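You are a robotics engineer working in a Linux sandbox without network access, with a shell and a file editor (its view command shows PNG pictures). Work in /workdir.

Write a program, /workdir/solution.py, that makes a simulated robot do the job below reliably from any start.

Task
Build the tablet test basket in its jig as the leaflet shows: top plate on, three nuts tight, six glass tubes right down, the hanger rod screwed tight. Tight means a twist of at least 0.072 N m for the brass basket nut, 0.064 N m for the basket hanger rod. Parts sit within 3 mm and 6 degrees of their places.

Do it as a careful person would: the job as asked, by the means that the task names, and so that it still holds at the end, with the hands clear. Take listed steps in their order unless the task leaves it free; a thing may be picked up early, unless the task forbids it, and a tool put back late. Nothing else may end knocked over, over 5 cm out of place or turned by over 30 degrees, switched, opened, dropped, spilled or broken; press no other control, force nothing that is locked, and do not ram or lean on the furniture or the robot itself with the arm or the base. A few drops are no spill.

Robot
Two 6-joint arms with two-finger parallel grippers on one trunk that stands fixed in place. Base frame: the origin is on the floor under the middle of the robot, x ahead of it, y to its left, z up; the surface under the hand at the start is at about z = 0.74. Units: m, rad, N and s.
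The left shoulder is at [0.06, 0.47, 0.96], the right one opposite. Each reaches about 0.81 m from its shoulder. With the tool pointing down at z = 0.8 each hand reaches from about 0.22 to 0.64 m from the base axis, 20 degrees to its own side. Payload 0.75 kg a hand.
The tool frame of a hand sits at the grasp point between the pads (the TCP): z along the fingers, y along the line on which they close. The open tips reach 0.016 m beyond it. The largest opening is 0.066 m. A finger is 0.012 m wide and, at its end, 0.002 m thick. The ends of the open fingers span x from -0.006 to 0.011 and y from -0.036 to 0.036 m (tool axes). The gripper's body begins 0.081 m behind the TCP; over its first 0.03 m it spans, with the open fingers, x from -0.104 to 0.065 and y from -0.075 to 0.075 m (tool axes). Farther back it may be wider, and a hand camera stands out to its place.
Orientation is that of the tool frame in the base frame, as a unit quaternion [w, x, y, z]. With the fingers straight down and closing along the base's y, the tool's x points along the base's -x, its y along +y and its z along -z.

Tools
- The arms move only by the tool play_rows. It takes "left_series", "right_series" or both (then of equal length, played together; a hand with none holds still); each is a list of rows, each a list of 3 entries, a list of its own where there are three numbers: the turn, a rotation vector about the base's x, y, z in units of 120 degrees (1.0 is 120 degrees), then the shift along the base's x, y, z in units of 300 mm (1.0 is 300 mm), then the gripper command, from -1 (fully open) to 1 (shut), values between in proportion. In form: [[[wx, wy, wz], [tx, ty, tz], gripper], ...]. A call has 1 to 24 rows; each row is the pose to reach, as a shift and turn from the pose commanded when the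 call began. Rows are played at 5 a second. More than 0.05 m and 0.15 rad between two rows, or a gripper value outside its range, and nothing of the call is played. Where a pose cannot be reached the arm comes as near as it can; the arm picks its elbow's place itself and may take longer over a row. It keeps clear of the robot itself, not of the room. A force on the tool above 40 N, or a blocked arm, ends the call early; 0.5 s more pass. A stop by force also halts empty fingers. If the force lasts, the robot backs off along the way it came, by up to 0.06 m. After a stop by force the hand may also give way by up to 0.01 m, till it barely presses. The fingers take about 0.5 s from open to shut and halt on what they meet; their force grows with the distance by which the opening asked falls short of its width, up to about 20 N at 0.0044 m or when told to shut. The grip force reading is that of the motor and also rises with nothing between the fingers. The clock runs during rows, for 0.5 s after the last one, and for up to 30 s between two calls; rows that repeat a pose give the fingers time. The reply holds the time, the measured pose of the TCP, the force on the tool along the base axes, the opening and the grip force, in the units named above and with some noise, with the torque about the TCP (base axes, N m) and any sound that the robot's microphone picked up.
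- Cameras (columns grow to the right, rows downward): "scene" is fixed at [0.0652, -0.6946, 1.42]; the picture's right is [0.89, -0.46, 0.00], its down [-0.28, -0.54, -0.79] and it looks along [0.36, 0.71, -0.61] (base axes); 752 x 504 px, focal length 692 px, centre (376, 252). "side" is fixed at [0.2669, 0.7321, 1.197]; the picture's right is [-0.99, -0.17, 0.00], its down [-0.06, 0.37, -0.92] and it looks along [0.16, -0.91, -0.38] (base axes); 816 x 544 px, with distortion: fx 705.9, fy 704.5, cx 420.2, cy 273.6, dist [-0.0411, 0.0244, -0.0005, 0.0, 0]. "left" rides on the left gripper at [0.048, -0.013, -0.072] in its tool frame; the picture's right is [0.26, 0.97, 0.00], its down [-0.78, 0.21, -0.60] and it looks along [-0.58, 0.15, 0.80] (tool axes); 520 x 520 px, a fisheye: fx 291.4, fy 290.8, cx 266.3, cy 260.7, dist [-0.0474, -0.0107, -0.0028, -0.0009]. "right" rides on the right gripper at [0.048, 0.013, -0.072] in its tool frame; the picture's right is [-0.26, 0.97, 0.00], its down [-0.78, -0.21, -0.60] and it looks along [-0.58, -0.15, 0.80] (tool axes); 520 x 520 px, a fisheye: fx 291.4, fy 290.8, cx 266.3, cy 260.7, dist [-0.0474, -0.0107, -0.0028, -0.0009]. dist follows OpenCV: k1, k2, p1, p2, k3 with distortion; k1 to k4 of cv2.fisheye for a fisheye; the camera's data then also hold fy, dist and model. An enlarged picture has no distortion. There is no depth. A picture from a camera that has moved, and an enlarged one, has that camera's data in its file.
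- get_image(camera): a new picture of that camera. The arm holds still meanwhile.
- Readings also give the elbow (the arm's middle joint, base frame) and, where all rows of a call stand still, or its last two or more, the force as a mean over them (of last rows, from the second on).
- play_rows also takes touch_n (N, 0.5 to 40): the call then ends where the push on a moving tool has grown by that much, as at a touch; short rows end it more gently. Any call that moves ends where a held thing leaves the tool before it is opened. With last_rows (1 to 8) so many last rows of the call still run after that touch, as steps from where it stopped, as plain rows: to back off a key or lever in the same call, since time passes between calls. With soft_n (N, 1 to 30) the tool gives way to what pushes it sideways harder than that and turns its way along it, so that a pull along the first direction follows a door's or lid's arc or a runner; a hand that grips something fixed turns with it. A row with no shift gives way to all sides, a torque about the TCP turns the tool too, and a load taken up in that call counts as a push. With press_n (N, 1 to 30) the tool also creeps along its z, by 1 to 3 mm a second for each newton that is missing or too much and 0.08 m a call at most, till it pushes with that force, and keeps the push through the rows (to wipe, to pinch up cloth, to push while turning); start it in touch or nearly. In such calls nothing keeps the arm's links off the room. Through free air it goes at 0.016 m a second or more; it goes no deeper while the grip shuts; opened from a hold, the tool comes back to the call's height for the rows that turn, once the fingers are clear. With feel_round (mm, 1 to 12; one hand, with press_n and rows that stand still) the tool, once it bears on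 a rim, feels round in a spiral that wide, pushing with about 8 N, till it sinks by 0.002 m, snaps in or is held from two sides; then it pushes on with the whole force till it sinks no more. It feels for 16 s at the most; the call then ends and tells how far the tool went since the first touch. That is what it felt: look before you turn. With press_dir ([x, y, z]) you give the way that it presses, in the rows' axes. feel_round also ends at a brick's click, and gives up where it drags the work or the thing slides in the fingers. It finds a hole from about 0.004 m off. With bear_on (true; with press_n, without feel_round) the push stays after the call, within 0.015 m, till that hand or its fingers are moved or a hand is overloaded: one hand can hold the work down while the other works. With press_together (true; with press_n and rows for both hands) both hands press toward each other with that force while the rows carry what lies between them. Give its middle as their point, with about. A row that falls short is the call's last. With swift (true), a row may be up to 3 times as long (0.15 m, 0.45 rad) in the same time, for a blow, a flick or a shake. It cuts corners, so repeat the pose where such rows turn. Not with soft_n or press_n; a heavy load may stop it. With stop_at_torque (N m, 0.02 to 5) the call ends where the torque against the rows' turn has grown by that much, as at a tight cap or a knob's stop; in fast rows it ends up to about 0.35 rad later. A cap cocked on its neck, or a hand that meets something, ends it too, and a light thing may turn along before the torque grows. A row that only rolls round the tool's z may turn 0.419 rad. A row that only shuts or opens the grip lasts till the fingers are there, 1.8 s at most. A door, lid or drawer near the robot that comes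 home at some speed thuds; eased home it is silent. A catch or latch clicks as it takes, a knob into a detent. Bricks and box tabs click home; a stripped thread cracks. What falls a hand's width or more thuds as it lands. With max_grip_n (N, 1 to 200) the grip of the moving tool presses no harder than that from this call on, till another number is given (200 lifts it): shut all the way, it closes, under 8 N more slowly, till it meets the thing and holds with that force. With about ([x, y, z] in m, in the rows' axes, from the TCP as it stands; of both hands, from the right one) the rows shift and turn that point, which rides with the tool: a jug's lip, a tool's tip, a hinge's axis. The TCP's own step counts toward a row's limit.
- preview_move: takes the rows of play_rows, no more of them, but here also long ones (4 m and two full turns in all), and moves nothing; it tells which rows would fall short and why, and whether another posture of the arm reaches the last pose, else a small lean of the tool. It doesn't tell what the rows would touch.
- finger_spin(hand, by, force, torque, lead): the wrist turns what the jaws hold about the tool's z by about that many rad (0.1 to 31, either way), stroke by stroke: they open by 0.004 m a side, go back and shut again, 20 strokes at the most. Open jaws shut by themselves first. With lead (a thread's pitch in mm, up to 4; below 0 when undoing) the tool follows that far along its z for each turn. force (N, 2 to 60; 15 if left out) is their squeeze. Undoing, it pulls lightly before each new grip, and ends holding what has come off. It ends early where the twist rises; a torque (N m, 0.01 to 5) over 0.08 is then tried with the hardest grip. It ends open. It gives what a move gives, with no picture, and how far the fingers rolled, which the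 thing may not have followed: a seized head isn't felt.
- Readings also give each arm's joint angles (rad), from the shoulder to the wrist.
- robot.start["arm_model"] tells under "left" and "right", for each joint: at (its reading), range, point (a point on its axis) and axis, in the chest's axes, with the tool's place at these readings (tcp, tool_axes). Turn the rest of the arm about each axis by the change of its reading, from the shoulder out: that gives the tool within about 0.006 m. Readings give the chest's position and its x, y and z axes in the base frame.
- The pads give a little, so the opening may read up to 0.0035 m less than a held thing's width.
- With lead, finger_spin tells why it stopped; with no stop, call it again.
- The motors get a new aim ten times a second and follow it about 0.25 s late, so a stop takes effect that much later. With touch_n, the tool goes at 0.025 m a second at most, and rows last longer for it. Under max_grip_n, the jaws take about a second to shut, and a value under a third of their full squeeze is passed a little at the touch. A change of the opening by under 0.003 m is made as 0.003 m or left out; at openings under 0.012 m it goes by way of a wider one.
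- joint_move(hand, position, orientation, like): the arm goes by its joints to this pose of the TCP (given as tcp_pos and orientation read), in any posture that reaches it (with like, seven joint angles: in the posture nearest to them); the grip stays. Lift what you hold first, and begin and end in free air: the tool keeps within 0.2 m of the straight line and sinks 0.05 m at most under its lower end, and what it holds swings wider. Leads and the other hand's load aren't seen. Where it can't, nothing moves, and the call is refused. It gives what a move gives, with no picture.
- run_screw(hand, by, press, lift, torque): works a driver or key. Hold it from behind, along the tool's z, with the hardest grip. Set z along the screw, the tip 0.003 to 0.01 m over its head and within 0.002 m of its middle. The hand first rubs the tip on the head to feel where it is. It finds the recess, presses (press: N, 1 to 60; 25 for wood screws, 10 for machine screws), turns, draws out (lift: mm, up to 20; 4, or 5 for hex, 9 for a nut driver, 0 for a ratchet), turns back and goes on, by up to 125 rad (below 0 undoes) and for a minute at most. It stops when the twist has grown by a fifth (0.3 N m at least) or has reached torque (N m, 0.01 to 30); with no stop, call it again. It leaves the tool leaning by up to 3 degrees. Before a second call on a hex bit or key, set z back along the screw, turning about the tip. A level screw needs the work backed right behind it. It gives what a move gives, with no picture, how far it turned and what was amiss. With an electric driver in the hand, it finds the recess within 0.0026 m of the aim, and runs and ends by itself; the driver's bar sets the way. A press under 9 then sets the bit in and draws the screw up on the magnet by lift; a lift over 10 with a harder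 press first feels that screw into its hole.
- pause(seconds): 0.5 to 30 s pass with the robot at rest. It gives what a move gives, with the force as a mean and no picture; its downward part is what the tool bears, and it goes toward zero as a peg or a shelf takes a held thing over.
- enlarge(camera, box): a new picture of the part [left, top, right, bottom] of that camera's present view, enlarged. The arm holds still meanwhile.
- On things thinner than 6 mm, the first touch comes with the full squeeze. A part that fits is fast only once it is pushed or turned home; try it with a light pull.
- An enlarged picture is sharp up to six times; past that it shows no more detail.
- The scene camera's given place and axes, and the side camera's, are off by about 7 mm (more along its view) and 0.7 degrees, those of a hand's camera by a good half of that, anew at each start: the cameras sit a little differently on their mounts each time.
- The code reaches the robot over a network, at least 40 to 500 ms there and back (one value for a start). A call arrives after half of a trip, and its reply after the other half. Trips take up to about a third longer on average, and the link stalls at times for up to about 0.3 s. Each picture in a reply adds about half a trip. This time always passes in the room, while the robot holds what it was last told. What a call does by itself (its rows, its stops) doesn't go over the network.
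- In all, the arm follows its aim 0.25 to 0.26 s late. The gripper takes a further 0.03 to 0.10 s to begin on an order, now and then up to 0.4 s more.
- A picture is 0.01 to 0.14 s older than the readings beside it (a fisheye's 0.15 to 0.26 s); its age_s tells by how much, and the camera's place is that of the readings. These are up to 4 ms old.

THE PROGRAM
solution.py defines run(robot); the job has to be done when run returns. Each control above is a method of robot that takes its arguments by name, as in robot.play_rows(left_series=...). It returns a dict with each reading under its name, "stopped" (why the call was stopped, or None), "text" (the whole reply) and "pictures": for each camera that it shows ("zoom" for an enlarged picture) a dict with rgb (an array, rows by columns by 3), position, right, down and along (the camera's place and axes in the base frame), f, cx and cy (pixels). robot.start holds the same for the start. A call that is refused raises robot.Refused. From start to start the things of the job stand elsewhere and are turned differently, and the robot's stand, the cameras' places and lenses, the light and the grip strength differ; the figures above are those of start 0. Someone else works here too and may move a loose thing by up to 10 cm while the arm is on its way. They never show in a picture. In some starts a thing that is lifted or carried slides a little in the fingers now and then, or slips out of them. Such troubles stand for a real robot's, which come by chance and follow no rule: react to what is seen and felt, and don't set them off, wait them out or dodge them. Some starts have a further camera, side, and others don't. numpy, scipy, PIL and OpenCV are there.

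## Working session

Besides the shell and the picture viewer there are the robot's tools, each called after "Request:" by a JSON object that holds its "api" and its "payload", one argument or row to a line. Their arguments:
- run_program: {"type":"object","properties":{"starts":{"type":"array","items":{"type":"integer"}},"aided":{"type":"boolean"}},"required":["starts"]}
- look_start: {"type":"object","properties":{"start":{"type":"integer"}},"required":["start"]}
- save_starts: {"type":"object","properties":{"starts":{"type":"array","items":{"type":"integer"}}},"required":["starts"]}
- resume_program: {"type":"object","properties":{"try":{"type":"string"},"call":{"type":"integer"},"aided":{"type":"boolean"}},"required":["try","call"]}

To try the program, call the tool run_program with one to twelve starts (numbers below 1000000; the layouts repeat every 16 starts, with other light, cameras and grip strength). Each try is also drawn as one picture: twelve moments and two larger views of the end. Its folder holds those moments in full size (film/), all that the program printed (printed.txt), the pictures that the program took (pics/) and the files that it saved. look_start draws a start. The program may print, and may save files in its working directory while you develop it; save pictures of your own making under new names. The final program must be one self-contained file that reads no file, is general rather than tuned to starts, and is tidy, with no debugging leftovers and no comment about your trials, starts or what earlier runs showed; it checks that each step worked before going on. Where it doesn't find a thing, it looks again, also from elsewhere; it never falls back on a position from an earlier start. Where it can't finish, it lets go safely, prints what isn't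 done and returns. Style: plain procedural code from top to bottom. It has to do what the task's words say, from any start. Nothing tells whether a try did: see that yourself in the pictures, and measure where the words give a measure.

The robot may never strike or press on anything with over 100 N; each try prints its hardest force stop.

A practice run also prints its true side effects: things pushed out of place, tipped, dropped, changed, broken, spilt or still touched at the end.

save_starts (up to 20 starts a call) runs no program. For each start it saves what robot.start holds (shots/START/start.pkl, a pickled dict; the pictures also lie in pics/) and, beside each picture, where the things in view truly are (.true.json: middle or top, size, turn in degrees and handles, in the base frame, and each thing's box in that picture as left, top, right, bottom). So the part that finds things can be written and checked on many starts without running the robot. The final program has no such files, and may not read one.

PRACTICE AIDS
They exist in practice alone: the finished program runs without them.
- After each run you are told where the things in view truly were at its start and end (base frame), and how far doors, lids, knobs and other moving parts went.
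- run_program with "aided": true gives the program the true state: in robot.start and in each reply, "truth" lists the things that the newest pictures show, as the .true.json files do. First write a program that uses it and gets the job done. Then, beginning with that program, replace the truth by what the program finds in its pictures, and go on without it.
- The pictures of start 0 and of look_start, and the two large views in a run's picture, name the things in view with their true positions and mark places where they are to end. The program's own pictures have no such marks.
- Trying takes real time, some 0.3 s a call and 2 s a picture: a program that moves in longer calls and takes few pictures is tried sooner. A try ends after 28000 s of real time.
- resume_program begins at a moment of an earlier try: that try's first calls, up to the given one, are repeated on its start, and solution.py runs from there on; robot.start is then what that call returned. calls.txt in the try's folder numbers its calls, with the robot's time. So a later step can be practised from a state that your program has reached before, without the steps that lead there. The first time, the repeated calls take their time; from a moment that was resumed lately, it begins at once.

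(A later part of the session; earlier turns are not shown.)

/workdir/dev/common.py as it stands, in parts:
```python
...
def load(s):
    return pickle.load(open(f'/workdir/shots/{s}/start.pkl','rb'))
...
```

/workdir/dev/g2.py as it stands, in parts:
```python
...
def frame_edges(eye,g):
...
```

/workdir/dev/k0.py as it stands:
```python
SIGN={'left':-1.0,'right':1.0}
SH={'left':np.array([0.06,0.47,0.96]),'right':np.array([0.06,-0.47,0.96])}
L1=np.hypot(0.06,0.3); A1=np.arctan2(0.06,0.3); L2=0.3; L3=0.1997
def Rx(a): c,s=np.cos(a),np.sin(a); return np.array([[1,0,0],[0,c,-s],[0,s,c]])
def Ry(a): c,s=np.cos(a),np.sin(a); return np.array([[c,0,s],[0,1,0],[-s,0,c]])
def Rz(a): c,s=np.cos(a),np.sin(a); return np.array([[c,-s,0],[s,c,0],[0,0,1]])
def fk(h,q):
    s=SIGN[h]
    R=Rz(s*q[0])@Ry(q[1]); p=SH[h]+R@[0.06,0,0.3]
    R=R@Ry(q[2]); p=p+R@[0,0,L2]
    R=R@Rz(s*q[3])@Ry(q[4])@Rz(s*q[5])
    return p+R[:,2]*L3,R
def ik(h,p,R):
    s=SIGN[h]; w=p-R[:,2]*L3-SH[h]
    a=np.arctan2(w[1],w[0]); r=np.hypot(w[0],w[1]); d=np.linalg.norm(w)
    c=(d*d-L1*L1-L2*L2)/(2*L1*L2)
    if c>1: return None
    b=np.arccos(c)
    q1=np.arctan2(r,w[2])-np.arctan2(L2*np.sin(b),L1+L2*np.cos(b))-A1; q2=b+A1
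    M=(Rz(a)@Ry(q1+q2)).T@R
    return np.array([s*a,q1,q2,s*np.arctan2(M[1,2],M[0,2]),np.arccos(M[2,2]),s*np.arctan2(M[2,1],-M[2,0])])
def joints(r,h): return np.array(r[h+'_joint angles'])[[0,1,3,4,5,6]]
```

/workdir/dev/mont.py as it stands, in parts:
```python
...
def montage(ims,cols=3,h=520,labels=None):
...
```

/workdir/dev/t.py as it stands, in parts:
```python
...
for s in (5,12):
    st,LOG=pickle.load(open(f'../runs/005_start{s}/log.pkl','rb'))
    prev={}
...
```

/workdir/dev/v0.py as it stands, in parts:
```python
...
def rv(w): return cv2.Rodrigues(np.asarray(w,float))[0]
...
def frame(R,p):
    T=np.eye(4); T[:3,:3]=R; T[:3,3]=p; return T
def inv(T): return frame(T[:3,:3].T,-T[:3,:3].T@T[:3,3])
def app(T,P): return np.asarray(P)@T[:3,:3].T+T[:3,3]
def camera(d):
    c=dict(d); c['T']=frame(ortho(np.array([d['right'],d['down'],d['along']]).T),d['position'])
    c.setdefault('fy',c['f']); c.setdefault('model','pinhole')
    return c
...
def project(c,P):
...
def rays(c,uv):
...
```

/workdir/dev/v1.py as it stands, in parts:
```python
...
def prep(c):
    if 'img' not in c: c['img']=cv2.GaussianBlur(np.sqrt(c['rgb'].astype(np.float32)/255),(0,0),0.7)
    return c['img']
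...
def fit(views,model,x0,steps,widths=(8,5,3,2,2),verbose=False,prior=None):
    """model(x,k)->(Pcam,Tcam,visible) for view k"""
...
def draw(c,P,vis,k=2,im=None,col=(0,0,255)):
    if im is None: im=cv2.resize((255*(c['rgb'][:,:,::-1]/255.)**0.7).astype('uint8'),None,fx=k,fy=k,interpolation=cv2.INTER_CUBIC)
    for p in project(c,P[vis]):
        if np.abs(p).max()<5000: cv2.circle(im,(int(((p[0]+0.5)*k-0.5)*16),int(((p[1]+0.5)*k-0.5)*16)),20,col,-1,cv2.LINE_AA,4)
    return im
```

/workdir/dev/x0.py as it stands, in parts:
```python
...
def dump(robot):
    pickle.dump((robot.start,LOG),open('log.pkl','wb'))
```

View /workdir/dev/m.png

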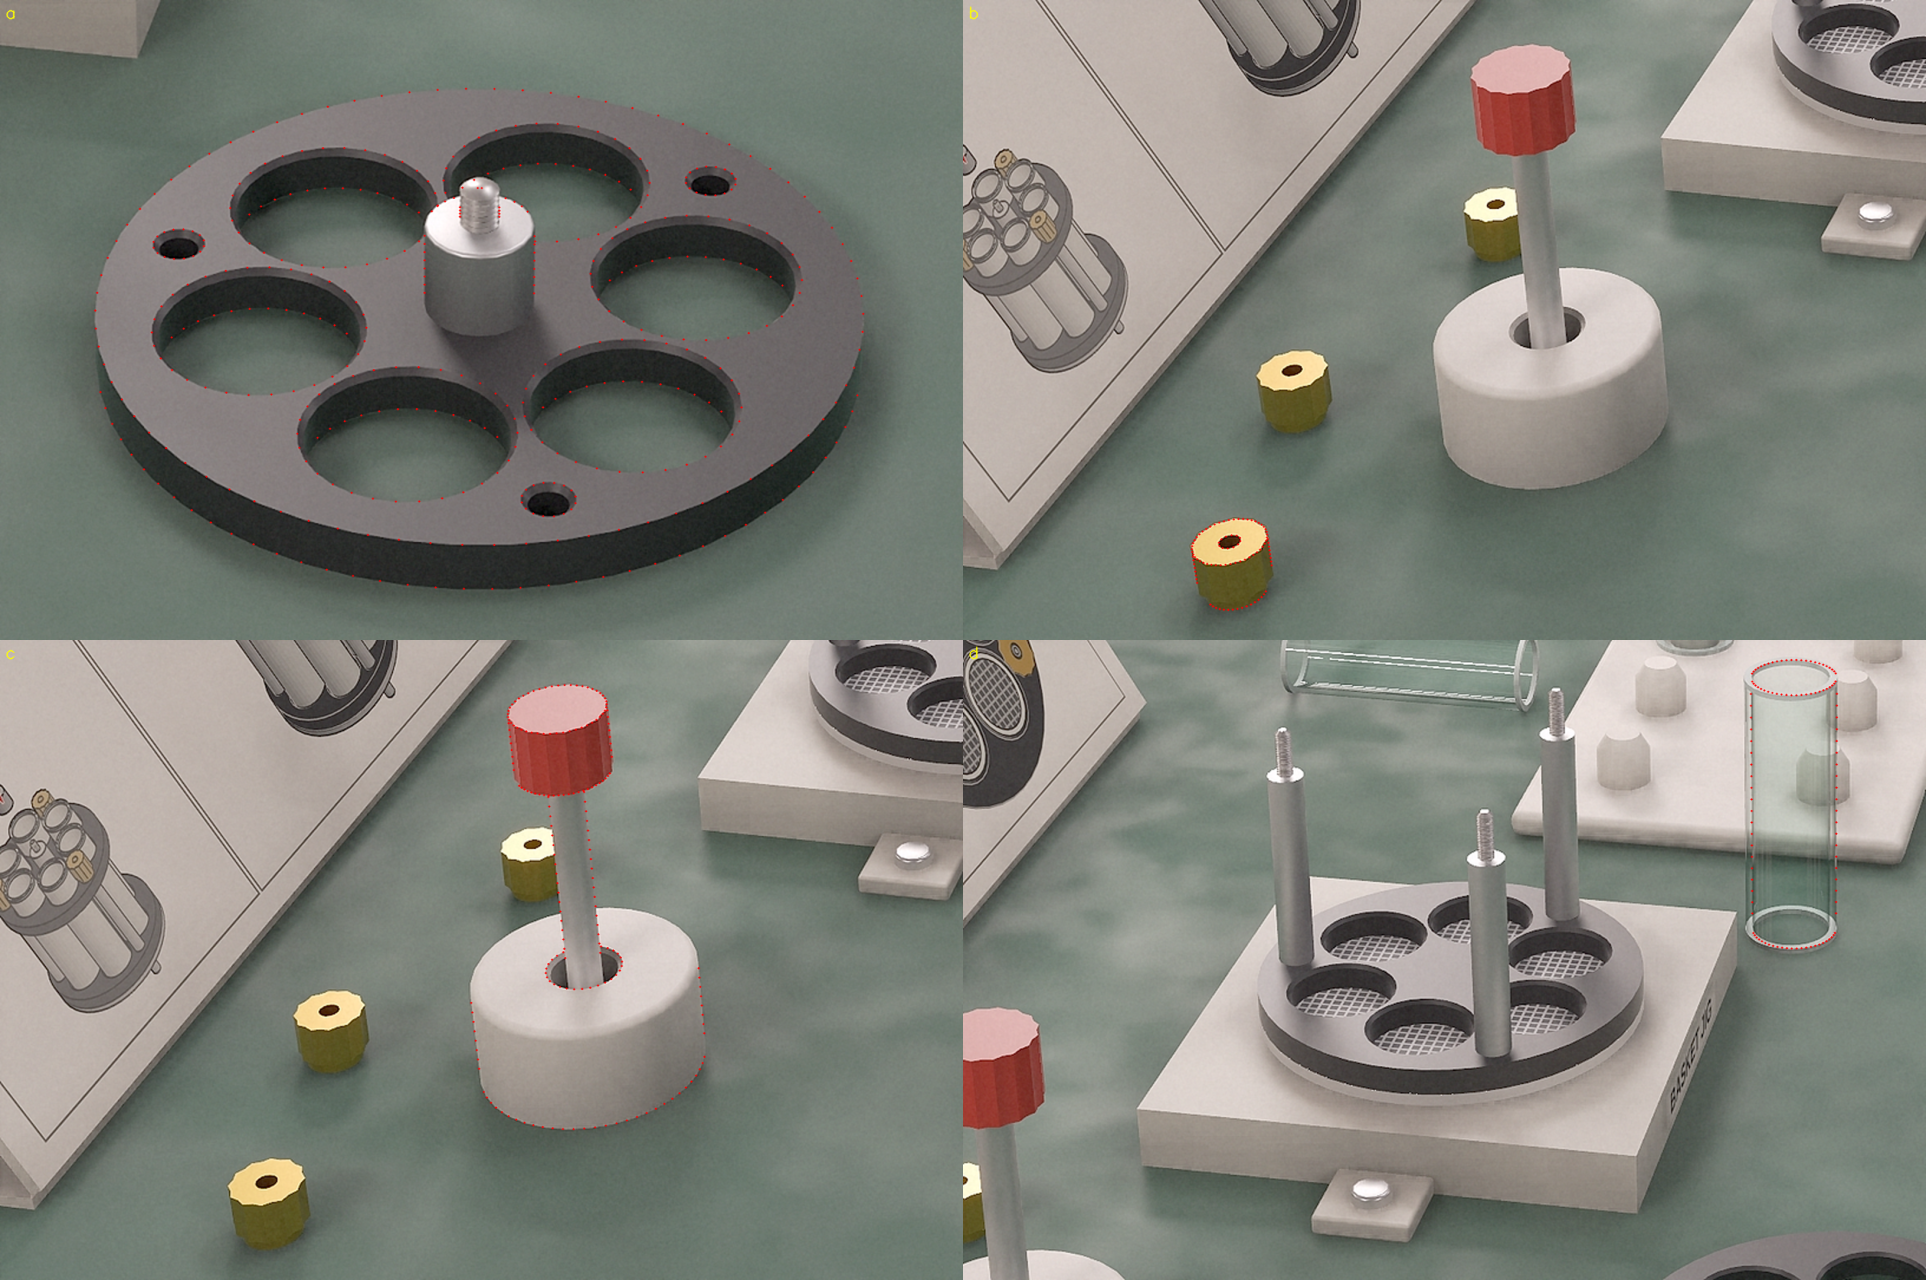

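```bash
cd /workdir/dev; cat > e1.py <<'E'
from g2 import *
import pickle,sys
exec(open('x0.py').read()); exec(open('k0.py').read())
np.set_printoptions(precision=2,suppress=True,linewidth=200)
G=[0.016,0.041,0.003,0.010,0.0489,0.062,0.0745,0.0045,0.00185,0.0285,0.01375,0.013,0.0032]
def grad(c):
    if 'grad' not in c:
        im=cv2.GaussianBlur(prep(c),(0,0),1.2); gx=cv2.Sobel(im,-1,1,0)/8; gy=cv2.Sobel(im,-1,0,1)/8
        a=(gx*gx-gy*gy).sum(2); b=(2*gx*gy).sum(2); m=np.sqrt(np.hypot(a,b))+1e-6; s=np.minimum(m/0.03,1)/m**2
        c['grad']=np.dstack([a*s,b*s]).astype(np.float32)
    return c['grad']
def coarse(c,T,edges,rad=50):
    P,D,vis=edges(inv(T)[:3,3]); P=app(T,P[vis][::3]); D=D[vis][::3]@T[:3,:3].T; g=np.pad(grad(c),((rad,rad),(rad,rad),(0,0))); best=(-1e9,)
    ctr=T[:3,3]
    for roll in np.radians([-4,0,4]):
      for sc in(0.95,1,1.05):
        R=rv(ctr/np.linalg.norm(ctr)*roll); Q=P@R.T+ctr*(sc-1); uv=project(c,Q); t=project(c,Q+D@R.T*1e-4)-uv; a=2*np.arctan2(t[:,1],t[:,0])+np.pi
        acc=0
        for (u,v),ca,sa in zip(np.round(uv).astype(int),np.cos(a),np.sin(a)):
            if 0<=u<520 and 0<=v<520:
                w=g[v:v+2*rad+1:2,u:u+2*rad+1:2]; acc=acc+w[...,0]*ca+w[...,1]*sa
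        k=np.unravel_index(acc.argmax(),acc.shape)
        if acc.max()>best[0]: best=(acc.max(),R,sc,np.array([k[1],k[0]])*2-rad)
    _,R,sc,sh=best; a=ctr/np.linalg.norm(ctr); b=rays(c,project(c,ctr)+sh)
    return frame(rv(np.cross(a,b)),[0,0,0])@frame(R,ctr*(sc-1))@T
out={}
for s,F in((5,(0.392,0.08)),(7,(0.442,-0.07)),(12,(0.442,0.03))):
    st,LOG=pickle.load(open(f'../runs/005_start{s}/log.pkl','rb')); W=frame(np.eye(3),[*F,0.756]); ims=[]
    for i,(name,tag,kw,r,dt,cmd) in enumerate(LOG):
        if name!='get_image': continue
        h=kw['camera']; c=camera(r['pictures'][h]); T0=coarse(c,inv(c['T'])@W,lambda e:frame_edges(e,G))
        def model(x,k):
            T=T0@frame(rv(x[:3]),x[3:]); P,D,vis=frame_edges(inv(T)[:3,3],G); return app(T,P),D@T[:3,:3].T,vis
        x,res,obs,sd=fit([c],model,np.zeros(6),[0.01]*3+[0.001]*3,widths=(6,4,3,2,2,2))
        Tc=W@inv(T0@frame(rv(x[:3]),x[3:])); r0=LOG[i-1][3]
        print(s,h[0],len(res),(abs(res)<0.7).mean().round(2),'dp',(Tc[:3,3]-c['T'][:3,3])*1e3,'dw',np.degrees(Rot.from_matrix(Tc[:3,:3]@c['T'][:3,:3].T).as_rotvec()),'sd',np.degrees(sd[:3]),'q',joints(r0,h))
        out.setdefault((s,h),[]).append((Tc,c['T'],{k:v for k,v in r0.items() if k!='pictures'},ik(h,*cmd[h]),(abs(res)<0.7).mean()))
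        P,_,vis=model(x,0); ims.append(draw(c,P,vis))
    from mont import montage
    cv2.imwrite(f'm{s}.png',montage(ims[10:16],3,660))
pickle.dump(out,open('poses.pkl','wb'))
E
python3 e1.py
```

```text
5 l 574 0.68 dp [-13.34  -4.05   3.54] dw [-3.95 -3.09  1.39] sd [0.07 0.07 0.06] q [0.76 0.25 1.66 0.01 1.2  0.41]
5 l 591 0.65 dp [-14.46  -6.06   3.84] dw [-4.52 -2.1   0.99] sd [0.06 0.05 0.05] q [ 0.92  0.27  1.72 -0.09  0.81  0.22]
5 l 577 0.73 dp [-12.8   -4.64   4.6 ] dw [-2.92 -4.15  1.29] sd [0.08 0.07 0.06] q [0.59 0.15 1.85 0.06 1.09 0.34]
5 l 558 0.7 dp [-10.58  -3.58   3.45] dw [-3.61 -3.47  1.4 ] sd [0.05 0.05 0.05] q [ 0.68  0.18  1.9   0.08  0.71 -0.62]
5 l 588 0.59 dp [-11.59  -6.12   1.33] dw [-3.75 -2.97  1.24] sd [0.06 0.07 0.04] q [0.79 0.38 1.49 0.02 1.22 0.16]
5 l 369 0.67 dp [-16.02  -7.42   5.02] dw [-4.93 -0.16  0.32] sd [0.09 0.11 0.09] q [ 1.26  0.21  1.81 -0.19  0.9   0.87]
5 l 555 0.71 dp [-12.36  -4.11   1.34] dw [-3.9  -3.27  1.35] sd [0.07 0.07 0.06] q [0.73 0.33 1.55 0.01 1.27 0.08]
5 l 590 0.71 dp [-12.66  -6.71   5.76] dw [-4.79 -0.99  0.41] sd [0.06 0.06 0.06] q [ 1.02 -0.05  2.25 -0.16  0.51 -0.17]
5 l 615 0.59 dp [-11.84  -3.16   1.67] dw [-4.54 -2.61  0.73] sd [0.06 0.07 0.05] q [ 0.87  0.34  1.49 -0.01  1.28 -0.01]
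5 l 577 0.69 dp [-12.18  -5.39   3.43] dw [-3.49 -2.9   1.98] sd [0.06 0.06 0.05] q [0.87 0.3  1.69 0.23 0.9  0.23]
5 l 597 0.67 dp [-9.84 -3.82  3.19] dw [-4.14 -2.62  1.63] sd [0.07 0.06 0.05] q [ 0.81  0.42  1.42  0.04  1.27 -0.79]
5 l 576 0.66 dp [-5.22 -1.81  9.63] dw [-1.03 -3.22  2.6 ] sd [0.07 0.08 0.08] q [ 0.59 -0.31  2.47  0.52  0.62 -1.37]
5 l 572 0.72 dp [-15.18  -4.38   2.13] dw [-4.84 -2.2   0.9 ] sd [0.05 0.04 0.04] q [ 1.02  0.78  0.96 -0.02  1.39  0.35]
5 l 608 0.62 dp [-12.34  -5.31   6.49] dw [-4.23 -2.3   0.86] sd [0.07 0.06 0.06] q [ 0.81  0.14  1.89 -0.07  0.69 -0.01]
5 r 556 0.66 dp [-1.62  4.03 -6.25] dw [ 0.36 -0.58  2.03] sd [0.06 0.07 0.04] q [ 1.13  0.86  0.8   0.04  1.42 -0.57]
5 r 550 0.69 dp [ 1.05  6.5  -4.42] dw [-0.38 -1.18  1.98] sd [0.06 0.06 0.06] q [ 0.94  0.31  1.67 -0.01  0.62 -0.82]
5 r 526 0.69 dp [-0.18  4.31 -7.76] dw [ 0.19 -0.89  2.01] sd [0.07 0.06 0.05] q [ 0.93  0.81  0.76  0.04  1.51 -0.16]
5 r 607 0.63 dp [ 3.23  5.85 -5.33] dw [-0.6  -1.07  1.92] sd [0.05 0.06 0.05] q [ 1.14  0.44  1.41 -0.19  0.88  0.8 ]
5 r 519 0.64 dp [ 0.45  6.46 -6.43] dw [-0.03 -0.34  1.81] sd [0.06 0.07 0.05] q [ 1.18  0.66  1.05  0.02  1.37 -0.18]
5 r 594 0.65 dp [ 1.66  2.93 -6.41] dw [ 0.1  -0.84  1.99] sd [0.06 0.05 0.04] q [0.98 0.7  1.   0.07 1.27 0.64]
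5 r 605 0.58 dp [ 0.68  3.32 -6.08] dw [ 0.35 -0.2   1.87] sd [0.06 0.06 0.05] q [ 1.08  0.9   0.64  0.01  1.57 -0.04]
5 r 580 0.66 dp [ 0.61  5.65 -5.07] dw [ 0.24 -0.91  1.89] sd [0.07 0.06 0.05] q [ 0.95  0.56  1.17  0.14  1.24 -0.28]
5 r 567 0.68 dp [ 0.39  3.03 -8.47] dw [ 0.46 -0.58  2.39] sd [0.08 0.06 0.05] q [ 0.96  0.81  0.7   0.    1.6  -0.16]
5 r 535 0.72 dp [-0.07  6.56 -5.09] dw [-0.29 -0.6   1.76] sd [0.04 0.04 0.04] q [ 1.14  0.58  1.44 -0.02  0.77 -0.61]
5 r 481 0.59 dp [ 2.04  1.8  -5.97] dw [-0.06 -0.55  2.65] sd [0.09 0.08 0.06] q [ 1.04  0.62  1.01 -0.03  1.48  0.56]
5 r 558 0.69 dp [ 3.8   5.6  -1.49] dw [-0.55  0.12  1.83] sd [0.07 0.06 0.09] q [ 1.44  0.59  1.35 -0.5   0.92  0.68]
5 r 539 0.53 dp [ 2.52  1.61 -6.9 ] dw [ 0.28 -0.45  2.28] sd [0.07 0.09 0.05] q [ 1.04  0.81  0.78 -0.02  1.54  0.59]
5 r 534 0.66 dp [ 1.22  4.43 -6.37] dw [-0.08 -0.48  2.06] sd [0.05 0.04 0.03] q [ 1.02  0.83  0.88 -0.11  1.26 -0.29]
7 l 588 0.71 dp [ 6.69  1.34 -1.75] dw [ 2.4  -0.12  1.97] sd [0.08 0.07 0.06] q [ 1.14  0.81  0.67 -0.05  1.62  0.02]
7 l 372 0.74 dp [10.08  2.32 -0.63] dw [2.24 0.92 1.37] sd [0.1  0.13 0.09] q [ 0.98  0.13  1.82 -0.18  0.89  0.78]
7 l 470 0.67 dp [ 7.37  2.02 -0.87] dw [2.69 0.65 1.76] sd [0.06 0.05 0.05] q [0.93 0.82 0.87 0.02 1.38 0.61]
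7 l 384 0.75 dp [ 8.32  4.83 -3.69] dw [ 2.78 -0.37  1.72] sd [0.08 0.08 0.07] q [ 1.11  0.64  1.12 -0.05  1.35  1.64]
7 l 471 0.76 dp [ 6.29  0.97 -1.39] dw [2.31 0.99 1.85] sd [0.07 0.06 0.05] q [ 0.78  0.73  0.92 -0.01  1.44  0.35]
7 l 576 0.78 dp [ 8.4   3.66 -2.38] dw [2.   0.95 1.27] sd [0.05 0.05 0.04] q [ 1.    0.4   1.64 -0.22  0.65  1.18]
7 l 381 0.75 dp [ 5.8  -0.18 -0.88] dw [2.58 0.75 2.1 ] sd [0.07 0.06 0.05] q [ 0.83  0.85  0.62 -0.01  1.66  0.19]
7 l 565 0.73 dp [ 3.32 -2.18  0.53] dw [3.05 1.93 0.87] sd [0.07 0.06 0.06] q [ 0.78  0.45  1.4   0.21  1.11 -1.07]
7 l 571 0.74 dp [ 7.46  4.32 -2.46] dw [2.44 0.49 2.17] sd [0.06 0.06 0.04] q [ 0.91  0.89  0.55 -0.04  1.65  1.3 ]
7 l 572 0.74 dp [10.18  2.5   0.56] dw [1.83 0.27 1.65] sd [0.06 0.06 0.06] q [ 1.22  0.57  1.35 -0.36  0.93  0.73]
7 l 591 0.75 dp [ 3.1  -0.28  0.  ] dw [2.97 0.63 1.9 ] sd [0.07 0.06 0.05] q [ 0.99  0.7   0.87  0.01  1.51 -0.99]
7 l 601 0.78 dp [ 5.33 -0.29 -1.02] dw [2.58 1.87 0.31] sd [0.07 0.07 0.06] q [0.9  0.15 1.84 0.38 0.74 0.07]
7 l 608 0.75 dp [6.26 0.17 0.38] dw [2.73 0.65 1.83] sd [0.07 0.07 0.05] q [ 1.    0.69  0.86  0.02  1.52 -0.14]
7 l 547 0.72 dp [ 3.98 -1.32  0.16] dw [2.92 1.62 1.15] sd [0.06 0.06 0.06] q [ 0.92  0.46  1.45  0.04  0.95 -1.03]
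7 r 579 0.75 dp [-1.41  1.32  3.25] dw [2.28 0.29 2.73] sd [0.05 0.06 0.05] q [ 1.03  0.6   1.16 -0.04  1.35 -0.24]
7 r 535 0.73 dp [0.53 0.67 3.37] dw [ 1.48 -1.59  1.53] sd [0.05 0.05 0.05] q [ 0.83  0.21  2.01  0.16  0.56 -0.55]
7 r 574 0.62 dp [-0.18 -0.44  3.3 ] dw [ 2.54 -0.14  2.51] sd [0.06 0.06 0.05] q [ 0.84  0.46  1.42  0.02  1.22 -0.35]
7 r 428 0.75 dp [-2.32  0.12  4.43] dw [ 1.6  -0.85  1.76] sd [0.06 0.08 0.07] q [ 1.03  0.3   1.94 -0.04  0.44  0.47]
7 r 588 0.71 dp [-6.22  0.15  5.81] dw [ 2.37 -0.41  2.6 ] sd [0.08 0.07 0.06] q [ 0.67  0.19  1.69 -0.02  1.25  0.96]
7 r 587 0.68 dp [-1.2  -1.02  3.12] dw [ 1.62 -1.34  1.98] sd [0.05 0.05 0.04] q [ 0.74  0.31  1.73  0.07  0.8  -0.29]
7 r 598 0.72 dp [-1.89 -1.    3.82] dw [ 2.37 -0.04  2.79] sd [0.06 0.07 0.05] q [0.85 0.66 0.99 0.   1.46 0.07]
7 r 572 0.7 dp [-2.22  1.    4.35] dw [ 1.12 -0.49  2.07] sd [0.05 0.05 0.04] q [ 0.94  0.21  2.03 -0.32  0.49  0.12]
7 r 591 0.71 dp [-3.95 -1.61  6.13] dw [2.45 0.41 2.92] sd [0.06 0.07 0.05] q [ 0.91  0.9   0.58 -0.03  1.61  0.64]
7 r 609 0.71 dp [0.81 1.02 4.25] dw [ 2.1  -1.15  2.14] sd [0.06 0.05 0.04] q [ 0.8   0.26  1.7   0.08  0.96 -1.03]
7 r 512 0.71 dp [-6.82 -0.18  3.8 ] dw [ 2.4  -0.79  2.39] sd [0.08 0.09 0.06] q [0.74 0.26 1.65 0.01 1.16 0.79]
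7 r 507 0.72 dp [-1.45  1.36  2.28] dw [ 2.49 -0.47  2.3 ] sd [0.08 0.09 0.06] q [ 0.89  0.24  1.66  0.04  1.19 -0.38]
7 r 566 0.74 dp [-2.63 -2.32  3.62] dw [ 2.42 -0.21  2.76] sd [0.05 0.06 0.04] q [ 0.78  0.67  1.09 -0.    1.32  0.26]
7 r 574 0.75 dp [-4.35 -3.89  1.6 ] dw [ 2.49 -1.55  2.3 ] sd [0.09 0.06 0.05] q [0.6  0.39 1.44 0.11 1.19 0.16]
12 l 587 0.7 dp [1.63 3.96 5.19] dw [-1.37  2.4   1.  ] sd [0.07 0.07 0.06] q [1.03 0.62 1.05 0.01 1.42 0.76]
12 l 600 0.66 dp [1.52 6.75 2.73] dw [-1.15  2.45  1.8 ] sd [0.05 0.05 0.05] q [ 1.03  0.41  1.57 -0.19  0.88 -0.31]
12 l 595 0.72 dp [2.41 5.28 2.23] dw [-1.76  2.39  1.08] sd [0.07 0.06 0.05] q [ 0.93  0.43  1.3   0.01  1.37 -1.18]
12 l 498 0.63 dp [2.61 6.84 1.32] dw [-0.51  2.71  1.01] sd [0.09 0.1  0.09] q [ 1.36  0.59  1.11 -0.38  1.27  1.26]
12 l 560 0.67 dp [1.13 2.11 8.43] dw [-1.55  2.37  1.16] sd [0.07 0.07 0.06] q [ 0.85  0.65  1.05 -0.02  1.36  1.1 ]
12 l 572 0.7 dp [1.02 7.25 2.3 ] dw [-1.75  2.3   1.68] sd [0.05 0.05 0.04] q [ 0.87  0.45  1.48 -0.18  0.89 -0.46]
12 l 594 0.67 dp [3.23 7.12 6.94] dw [-2.34  2.74  0.96] sd [0.07 0.06 0.05] q [ 0.81  0.45  1.31 -0.    1.33  0.01]
12 l 583 0.66 dp [1.21 3.76 5.93] dw [-1.49  2.35  1.21] sd [0.07 0.07 0.06] q [0.92 0.49 1.26 0.01 1.23 0.7 ]
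12 l 583 0.7 dp [4.57 4.62 5.05] dw [-1.45  2.72  0.62] sd [0.07 0.06 0.05] q [ 0.95  0.84  0.71  0.    1.6  -0.38]
12 l 494 0.72 dp [-0.68  5.32  4.03] dw [-1.46  2.03  2.16] sd [0.05 0.05 0.04] q [ 0.91  0.43  1.68 -0.32  0.77  0.93]
12 l 546 0.66 dp [1.71 3.92 3.88] dw [-1.33  2.48  1.16] sd [0.09 0.09 0.07] q [ 1.05  0.45  1.28 -0.02  1.34  0.32]
12 l 492 0.62 dp [1.57 6.59 5.06] dw [-1.3   2.38  2.01] sd [0.08 0.07 0.07] q [ 1.04  0.3   1.83 -0.24  0.72  1.12]
12 l 555 0.66 dp [1.32 7.26 6.56] dw [-2.46  2.25  1.02] sd [0.07 0.07 0.05] q [0.8  0.62 1.06 0.02 1.43 0.07]
12 l 515 0.66 dp [-0.36  3.98  2.94] dw [-1.31  2.39  1.79] sd [0.07 0.08 0.06] q [ 1.    0.07  1.92 -0.26  0.94  0.56]
12 r 559 0.71 dp [-1.11 -6.83  3.32] dw [2.43 1.65 2.17] sd [0.06 0.08 0.05] q [ 1.04  0.82  0.7  -0.04  1.59  1.48]
12 r 472 0.69 dp [ 5.12 -2.79  1.28] dw [ 1.26  0.05 -0.11] sd [0.08 0.07 0.08] q [ 0.9   0.1   2.25 -0.12  0.25  0.68]
12 r 540 0.75 dp [ 2.22  0.08 -1.62] dw [2.61 2.   1.6 ] sd [0.06 0.04 0.04] q [ 0.87  0.79  0.92  0.    1.44 -1.43]
12 r 540 0.79 dp [ 3.14 -5.21  1.85] dw [1.89 0.22 0.26] sd [0.04 0.04 0.04] q [0.78 0.55 1.54 0.02 0.6  0.56]
12 r 595 0.76 dp [-1.06 -3.99  3.61] dw [2.55 1.22 1.22] sd [0.07 0.06 0.05] q [ 0.85  0.37  1.45 -0.02  1.29  1.18]
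12 r 583 0.71 dp [-0.22 -5.92  2.44] dw [1.97 1.35 1.63] sd [0.05 0.06 0.04] q [ 1.    0.76  0.92 -0.14  1.26  1.34]
12 r 597 0.71 dp [-1.14 -6.83  3.28] dw [2.99 1.31 1.81] sd [0.07 0.07 0.04] q [ 0.85  0.72  0.89 -0.02  1.54  1.1 ]
12 r 585 0.76 dp [ 2.82 -4.46  2.43] dw [1.25 0.85 0.34] sd [0.05 0.05 0.04] q [ 1.    0.43  1.65 -0.31  0.6   1.05]
12 r 588 0.65 dp [ 3.33 -4.34  1.77] dw [2.89 1.93 1.7 ] sd [0.05 0.05 0.04] q [ 0.91  0.87  0.76  0.03  1.47 -0.02]
12 r 576 0.73 dp [3.76 0.16 1.08] dw [ 1.84  0.11 -0.02] sd [0.06 0.05 0.06] q [ 0.83  0.12  2.06  0.3   0.5  -0.79]
12 r 478 0.76 dp [ 0.22 -6.17  0.04] dw [3.34 0.97 1.64] sd [0.1  0.07 0.05] q [0.71 0.64 1.01 0.01 1.48 0.31]
12 r 562 0.74 dp [ 3.1  -1.89  2.08] dw [0.84 1.49 0.3 ] sd [0.06 0.05 0.06] q [ 0.97  0.28  1.89 -0.47  0.58 -0.03]
12 r 545 0.78 dp [ 0.15 -6.06  0.19] dw [3.2  0.75 1.54] sd [0.09 0.07 0.05] q [0.7  0.49 1.23 0.02 1.35 0.38]
12 r 566 0.73 dp [2.31 1.56 1.82] dw [2.31 0.27 0.65] sd [0.07 0.06 0.06] q [ 0.64  0.4   1.57  0.34  0.97 -1.95]
```

View /workdir/dev/m12.png

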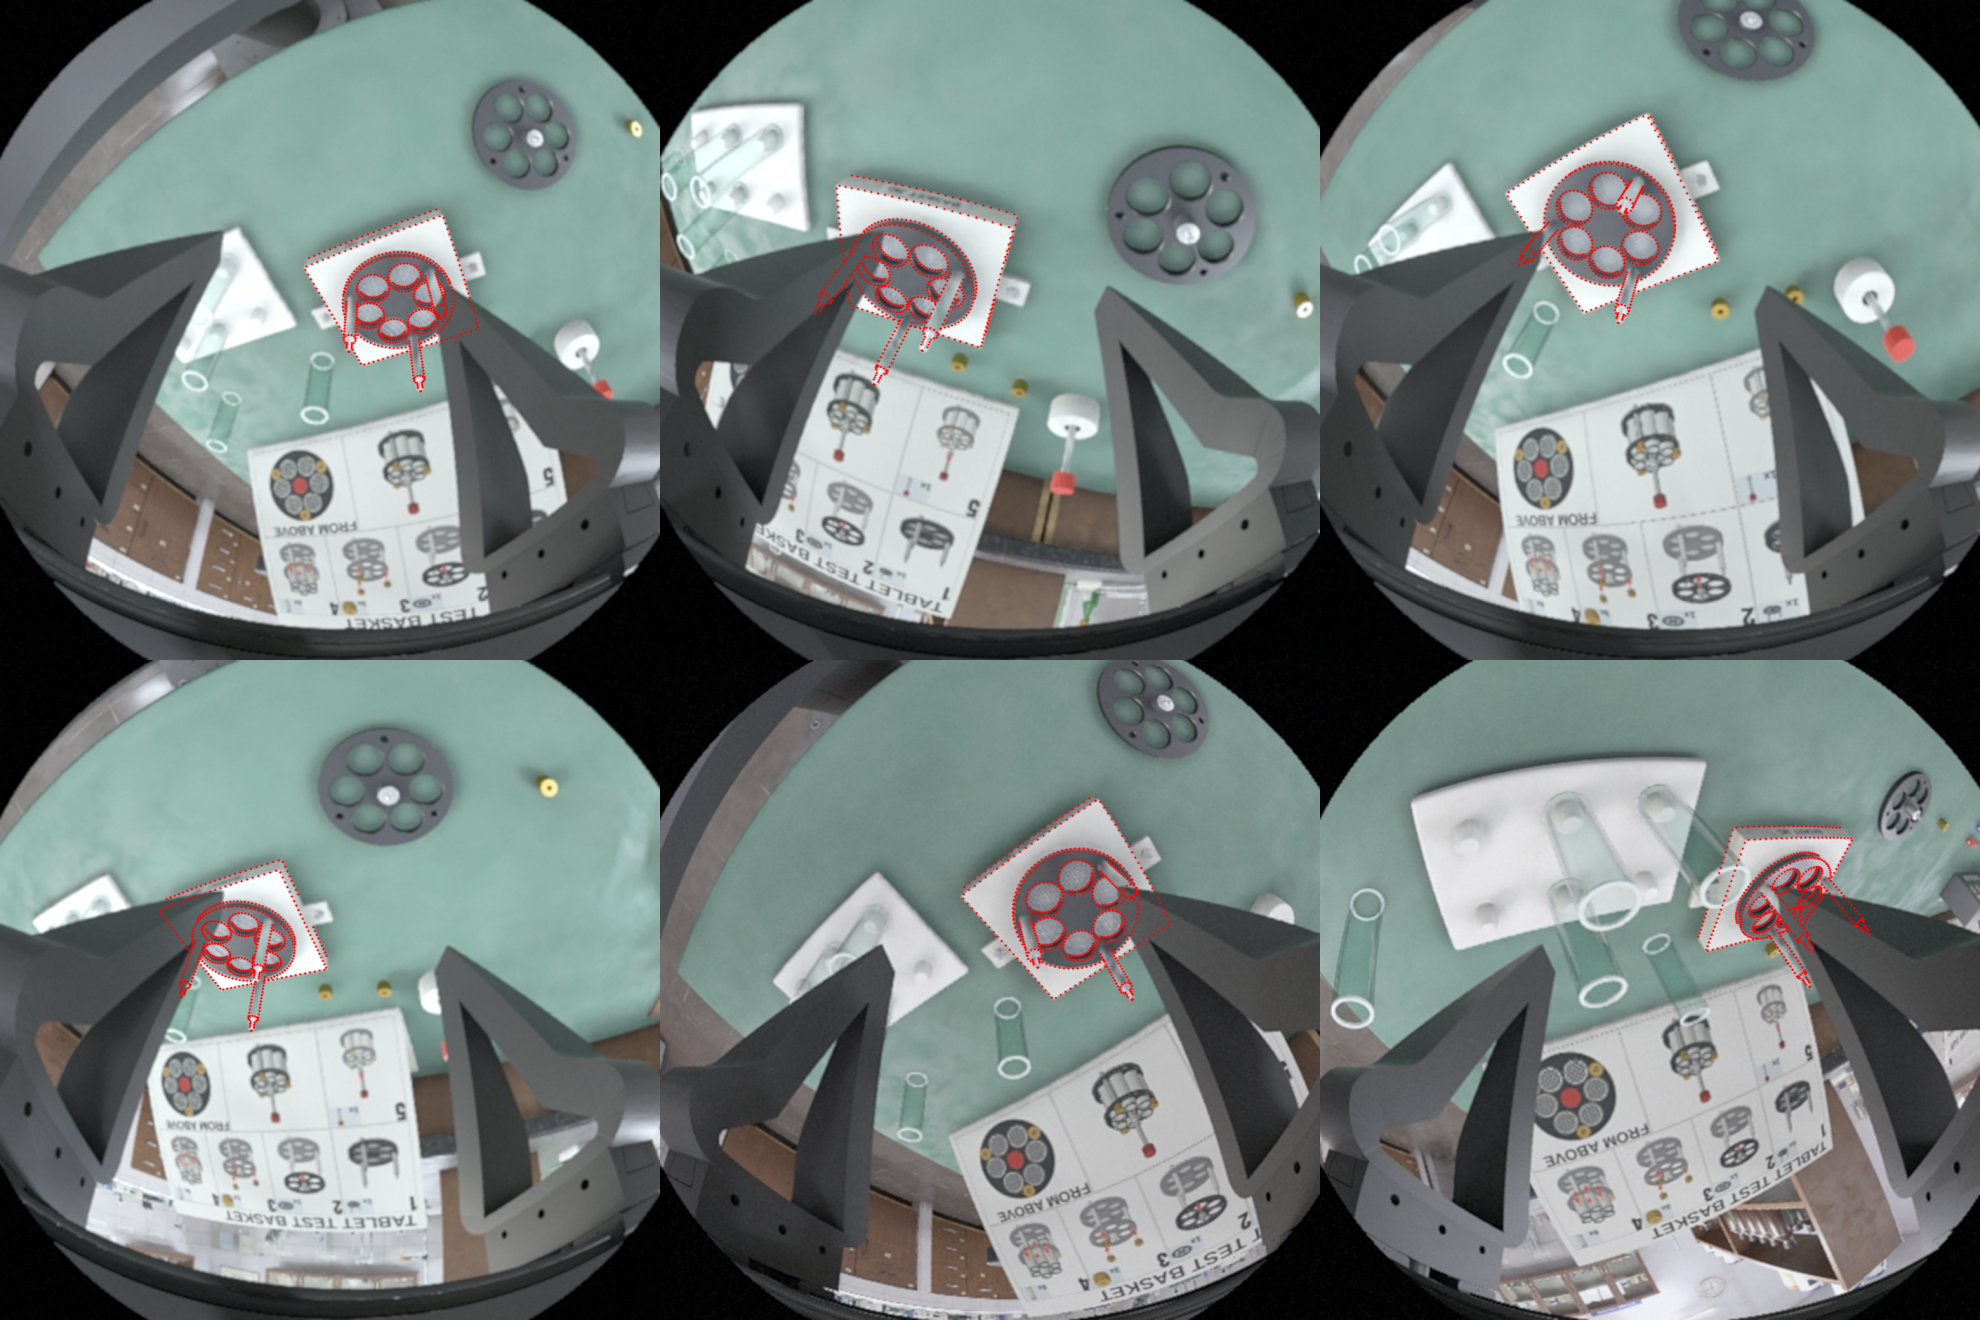

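```bash
cd /workdir/dev; cat > e2.py <<'E'
from v0 import *
import pickle,sys
from scipy.optimize import least_squares
exec(open('x0.py').read()); exec(open('k0.py').read())
np.set_printoptions(precision=2,suppress=True,linewidth=220)
D=pickle.load(open('poses.pkl','rb'))
FF={5:(0.392,0.08),7:(0.442,-0.07),12:(0.442,0.03)}
def jac(h,q):
    p,R=fk(h,q); J=np.zeros((6,6))
    for i in range(6):
        p2,R2=fk(h,q+np.eye(6)[i]*1e-6); J[:3,i]=(p2-p)/1e-6; J[3:,i]=Rot.from_matrix(R2@R.T).as_rotvec()/1e-6
    return J
def grav(h,q):
    def U(q):
        p,R=fk(h,q); s=SIGN[h]; A=Rz(s*q[0])@Ry(q[1]); e=A@[0.06,0,0.3]; w=p-L3*R[:,2]-SH[h]
        return 9.8*(0.8*0.7*e[2]+0.8*(e[2]+w[2])/2+0.9*(w[2]+0.09*R[2,2]))
    return np.array([(U(q+np.eye(6)[i]*1e-5)-U(q))/1e-5 for i in range(6)])
for mode in ('off','off+g','off+g+dir','off+base','off+tcprot'):
  print(mode)
  for (s,h),obs in D.items():
    W=frame(np.eye(3),[*FF[s],0.756]); pre=[]
    for Tc,Tr,r,qc,qual in obs:
        q=joints(r,h); p,R=fk(h,q); pre.append((q,inv(frame(R,p))@Tr,grav(h,q),q-qc-np.array([0,0.022,0.005,0,0,0])))
    def res(x,prior=True):
        out=[]
        for (Tc,*_),(q,M,g,e) in zip(obs,pre):
            dq=x[:6].copy()
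            if '+g' in mode: dq+=x[12:18]*g*np.array([0,.2,.4,2,2,0])
            if 'dir' in mode: dq+=x[18:24]*np.tanh(e/np.array([.002,.01,.005,.002,.004,.003]))
            p,R=fk(h,q+dq); T=frame(R,p)
            if 'base' in mode: T=frame(np.eye(3),SH[h])@frame(rv(x[12:15]),x[15:18]*0.2)@frame(np.eye(3),-SH[h])@T
            if 'tcprot' in mode: T=frame(rv(x[12:15])@R,p+x[15:18]*0.2)
            T=T@M@frame(rv(x[6:9]),x[9:12]); E=inv(W)@T@inv(Tc)@W
            out.append(np.r_[app(E,[0,0,0.02])-[0,0,0.02],Rot.from_matrix(E[:3,:3]).as_rotvec()*0.1]*1e3)
        out=np.array(out)
        return np.r_[out.ravel(),x[:6]/0.1,x[6:9]/0.03,x[9:12]/0.01,x[12:]/0.1] if prior else out
    r=least_squares(res,np.zeros(24)); o=res(r.x,False); x=r.x
    print(s,h[0],'rms mm',np.sqrt((o[:,:3]**2).mean(0)),'deg',np.degrees(np.sqrt((o[:,3:]**2).mean(0))/100),'off',np.degrees(x[:6]).round(1),'mount',np.degrees(x[6:9]).round(1),(x[9:12]*1e3).round(1),np.degrees(x[12:18]).round(1),np.degrees(x[18:]).round(2) if 'dir' in mode else '')
E
python3 e2.py
```

```text
off
5 l rms mm [1.16 1.97 2.02] deg [0.47 0.38 0.65] off [ 1.5 -0.8  1.3  0.5 -4.6  2.3] mount [-0.7 -0.5  0.1] [ 5.1 -1.  -9.4] [0. 0. 0. 0. 0. 0.] 
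5 r rms mm [0.38 0.38 0.62] deg [0.17 0.29 0.22] off [ 0.1  0.4 -0.3 -0.1 -0.3 -1.7] mount [-0.2  0.1 -0.2] [ 2.2 -1.2  5.2] [0. 0. 0. 0. 0. 0.] 
7 l rms mm [0.64 0.85 1.07] deg [0.38 0.41 0.2 ] off [-0.2  0.4 -0.3 -1.4  1.9  1.5] mount [ 0.6  0.1 -0.3] [-0.7  4.7  4.2] [0. 0. 0. 0. 0. 0.] 
7 r rms mm [0.5  1.07 0.69] deg [0.21 0.27 0.24] off [ 0.4 -0.4  0.2  1.4 -1.5 -2.6] mount [-0.1  0.2 -0.1] [-3.6 -0.3 -3.5] [0. 0. 0. 0. 0. 0.] 
12 l rms mm [0.67 0.57 0.87] deg [0.25 0.19 0.12] off [-1.3 -0.4  0.4  3.1  0.1 -0.7] mount [ 0.1 -0.1 -0. ] [ 1.6  0.9 -2.8] [0. 0. 0. 0. 0. 0.] 
12 r rms mm [0.52 0.67 0.7 ] deg [0.23 0.15 0.09] off [-0.7 -0.6  0.3  2.8 -0.3 -2.5] mount [-0.2  0.5  0.1] [-2.7 -0.7  2.1] [0. 0. 0. 0. 0. 0.] 
off+g
5 l rms mm [0.76 1.53 0.89] deg [0.55 0.27 0.55] off [ 1.5 -3.7  2.   0.2 -4.8  2.3] mount [-0.1 -0.3 -0.1] [ 2.8 -2.  -3.3] [-0.  -1.1 -0.2 -1.4  0.   0. ] 
5 r rms mm [0.34 0.34 0.61] deg [0.16 0.24 0.22] off [ 0.1  0.2  1.2 -0.1 -0.1 -1.7] mount [-0.2  0.1 -0.2] [ 2.2 -1.9  6.3] [-0.  -0.   1.  -0.4 -0.1  0. ] 
7 l rms mm [0.52 0.77 0.35] deg [0.26 0.26 0.18] off [-0.2  2.2 -0.5 -1.4  2.2  1.6] mount [ 0.3 -0.1 -0.3] [0.1 6.  0.1] [-0.   0.5  0.4  0.7 -0.   0. ] 
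7 r rms mm [0.28 0.83 0.44] deg [0.26 0.17 0.24] off [ 0.3 -1.2 -0.2  1.5 -1.5 -2.7] mount [-0.   0.2 -0.1] [-3.1 -0.8 -1.6] [ 0.  -0.3 -0.5 -1.9 -0.1  0. ] 
12 l rms mm [0.67 0.55 0.86] deg [0.25 0.2  0.12] off [-1.3 -0.2 -0.3  3.2  0.  -0.7] mount [ 0.  -0.1 -0. ] [ 1.5  1.4 -3.6] [-0.   0.1 -0.5  0.2  0.1  0. ] 
12 r rms mm [0.42 0.45 0.46] deg [0.24 0.11 0.08] off [-0.7 -1.1 -0.1  2.8 -0.4 -2.5] mount [-0.1  0.5  0.1] [-2.4 -0.9  3.1] [ 0.  -0.2 -0.4 -0.3 -0.1  0. ] 
off+g+dir
5 l rms mm [0.63 1.42 0.86] deg [0.59 0.27 0.45] off [ 1.5 -3.7  2.5  0.2 -4.8  2.5] mount [-0.1 -0.3 -0.1] [ 3.  -1.8 -3.1] [ 0.  -1.1  0.1 -1.  -0.1  0. ] [-0.02 -0.07 -0.04  0.15 -0.16  0.14]
5 r rms mm [0.31 0.35 0.59] deg [0.15 0.24 0.19] off [ 0.2  0.3  1.1 -0.1 -0.1 -1.7] mount [-0.2  0.1 -0.2] [ 2.1 -2.1  6.4] [-0.   0.   1.  -0.4 -0.2  0. ] [ 0.   -0.02 -0.01  0.04  0.01  0.14]
7 l rms mm [0.45 0.68 0.34] deg [0.25 0.27 0.19] off [-0.1  2.1 -1.2 -1.5  2.3  1.7] mount [ 0.3 -0.1 -0.3] [ 0.3  6.1 -0.1] [-0.   0.4  0.   0.9  0.1 -0. ] [ 0.04  0.02 -0.01  0.1   0.07  0.02]
7 r rms mm [0.44 0.56 0.38] deg [0.23 0.18 0.21] off [ 0.3 -1.4  0.1  1.5 -1.5 -2.6] mount [ 0.   0.1 -0.1] [-3.2 -1.7 -0.5] [ 0.  -0.3 -0.3 -1.6 -0.2  0. ] [-0.08 -0.02  0.02 -0.03  0.07  0.02]
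12 l rms mm [0.52 0.61 0.71] deg [0.26 0.22 0.11] off [-1.3 -0.4 -0.3  3.2  0.1 -0.6] mount [ 0.1 -0.1  0. ] [ 1.6  0.7 -2.7] [-0.   0.  -0.5  0.1 -0.2 -0. ] [ 0.05 -0.06 -0.13  0.03 -0.17  0.06]
12 r rms mm [0.43 0.44 0.39] deg [0.23 0.12 0.07] off [-0.8 -1.  -0.2  2.8 -0.4 -2.5] mount [-0.1  0.5  0.1] [-2.3 -1.1  3.2] [-0.  -0.1 -0.5 -0.3 -0.   0. ] [-0.03 -0.03 -0.01 -0.03  0.03 -0.02]
off+base
5 l rms mm [0.59 0.38 0.82] deg [0.29 0.2  0.2 ] off [-0.1 -0.3 -0.   0.6 -4.6  0.8] mount [-0.1 -0.3 -0.4] [ 4.4  0.6 -3.4] [ 0.4 -0.1  0.1 -5.4 -0.3  0.6] 
5 r rms mm [0.4  0.36 0.61] deg [0.18 0.23 0.22] off [ 0.1 -0.3 -0.4 -0.1 -0.1 -1.7] mount [-0.2  0.1 -0.2] [ 2.2 -1.4  5.5] [-0.6  0.3  0.1  0.2 -0.1 -0. ] 
7 l rms mm [0.3  0.33 0.39] deg [0.18 0.18 0.08] off [ 0.2  0.   0.4 -1.4  2.2  2. ] mount [ 0.1 -0.2 -0.3] [0.8 2.7 2.6] [ 0.1  0.  -0.2  2.2 -0.7  0.5] 
7 r rms mm [0.29 0.2  0.36] deg [0.14 0.17 0.09] off [-0.3 -0.7 -0.6  1.5 -1.5 -3.3] mount [ 0.2  0.1 -0.3] [-2.2  1.  -3.2] [-0.3  0.6 -0.3 -2.4  0.2 -0.5] 
12 l rms mm [0.59 0.58 0.78] deg [0.25 0.16 0.12] off [-0.6  0.3  0.6  3.2  0.  -0.5] mount [ 0.1 -0.2 -0.1] [ 2.1  1.4 -3.5] [-0.4 -0.7  0.6  0.4  0.1 -0. ] 
12 r rms mm [0.27 0.31 0.37] deg [0.13 0.12 0.07] off [-0.5 -0.  -0.4  2.7 -0.3 -2.7] mount [-0.1  0.4  0.1] [-2.   0.3  2. ] [ 0.2  0.1 -0.5 -1.1 -0.5 -0.3] 
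off+tcprot
5 l rms mm [0.57 0.37 0.85] deg [0.34 0.2  0.2 ] off [-0.3 -0.  -0.   0.8 -4.6  1.2] mount [ 0.1 -0.3 -0.4] [ 4.3  1.3 -3.2] [ 0.3 -0.6 -0.7 -5.6 -0.2  0.6] 
5 r rms mm [0.41 0.37 0.58] deg [0.16 0.25 0.21] off [-0.   0.3 -0.5  0.3 -0.2 -1.3] mount [-0.1  0.2 -0.1] [ 1.8 -0.8  5.3] [-0.5 -0.5  0.7 -0.3 -0.1 -0.5] 
7 l rms mm [0.32 0.34 0.33] deg [0.17 0.17 0.08] off [ 0.3 -0.1  0.4 -1.4  2.1  2.1] mount [ 0.1 -0.2 -0.3] [0.9 2.3 2.9] [ 0.3  0.1 -0.1  2.1 -0.7  0.2] 
7 r rms mm [0.24 0.18 0.44] deg [0.13 0.19 0.07] off [-0.5 -0.2 -0.6  1.4 -1.6 -3.4] mount [ 0.2  0.1 -0.3] [-2.2  1.1 -3.4] [ 0.   0.5 -0.3 -2.5  0.1 -0.9] 
12 l rms mm [0.46 0.51 0.89] deg [0.23 0.21 0.13] off [-1.1 -0.4  0.6  3.   0.4 -0. ] mount [ 0. -0.  0.] [ 1.3  1.3 -4. ] [-0.5 -0.1 -0.5  0.8 -0.2  0.1] 
12 r rms mm [0.28 0.32 0.4 ] deg [0.13 0.13 0.07] off [-0.9 -0.2 -0.4  2.7 -0.3 -2.7] mount [-0.1  0.5  0.1] [-2.1  0.3  2.2] [ 0.1  0.2 -0.2 -1.  -0.6 -0.3] 
```

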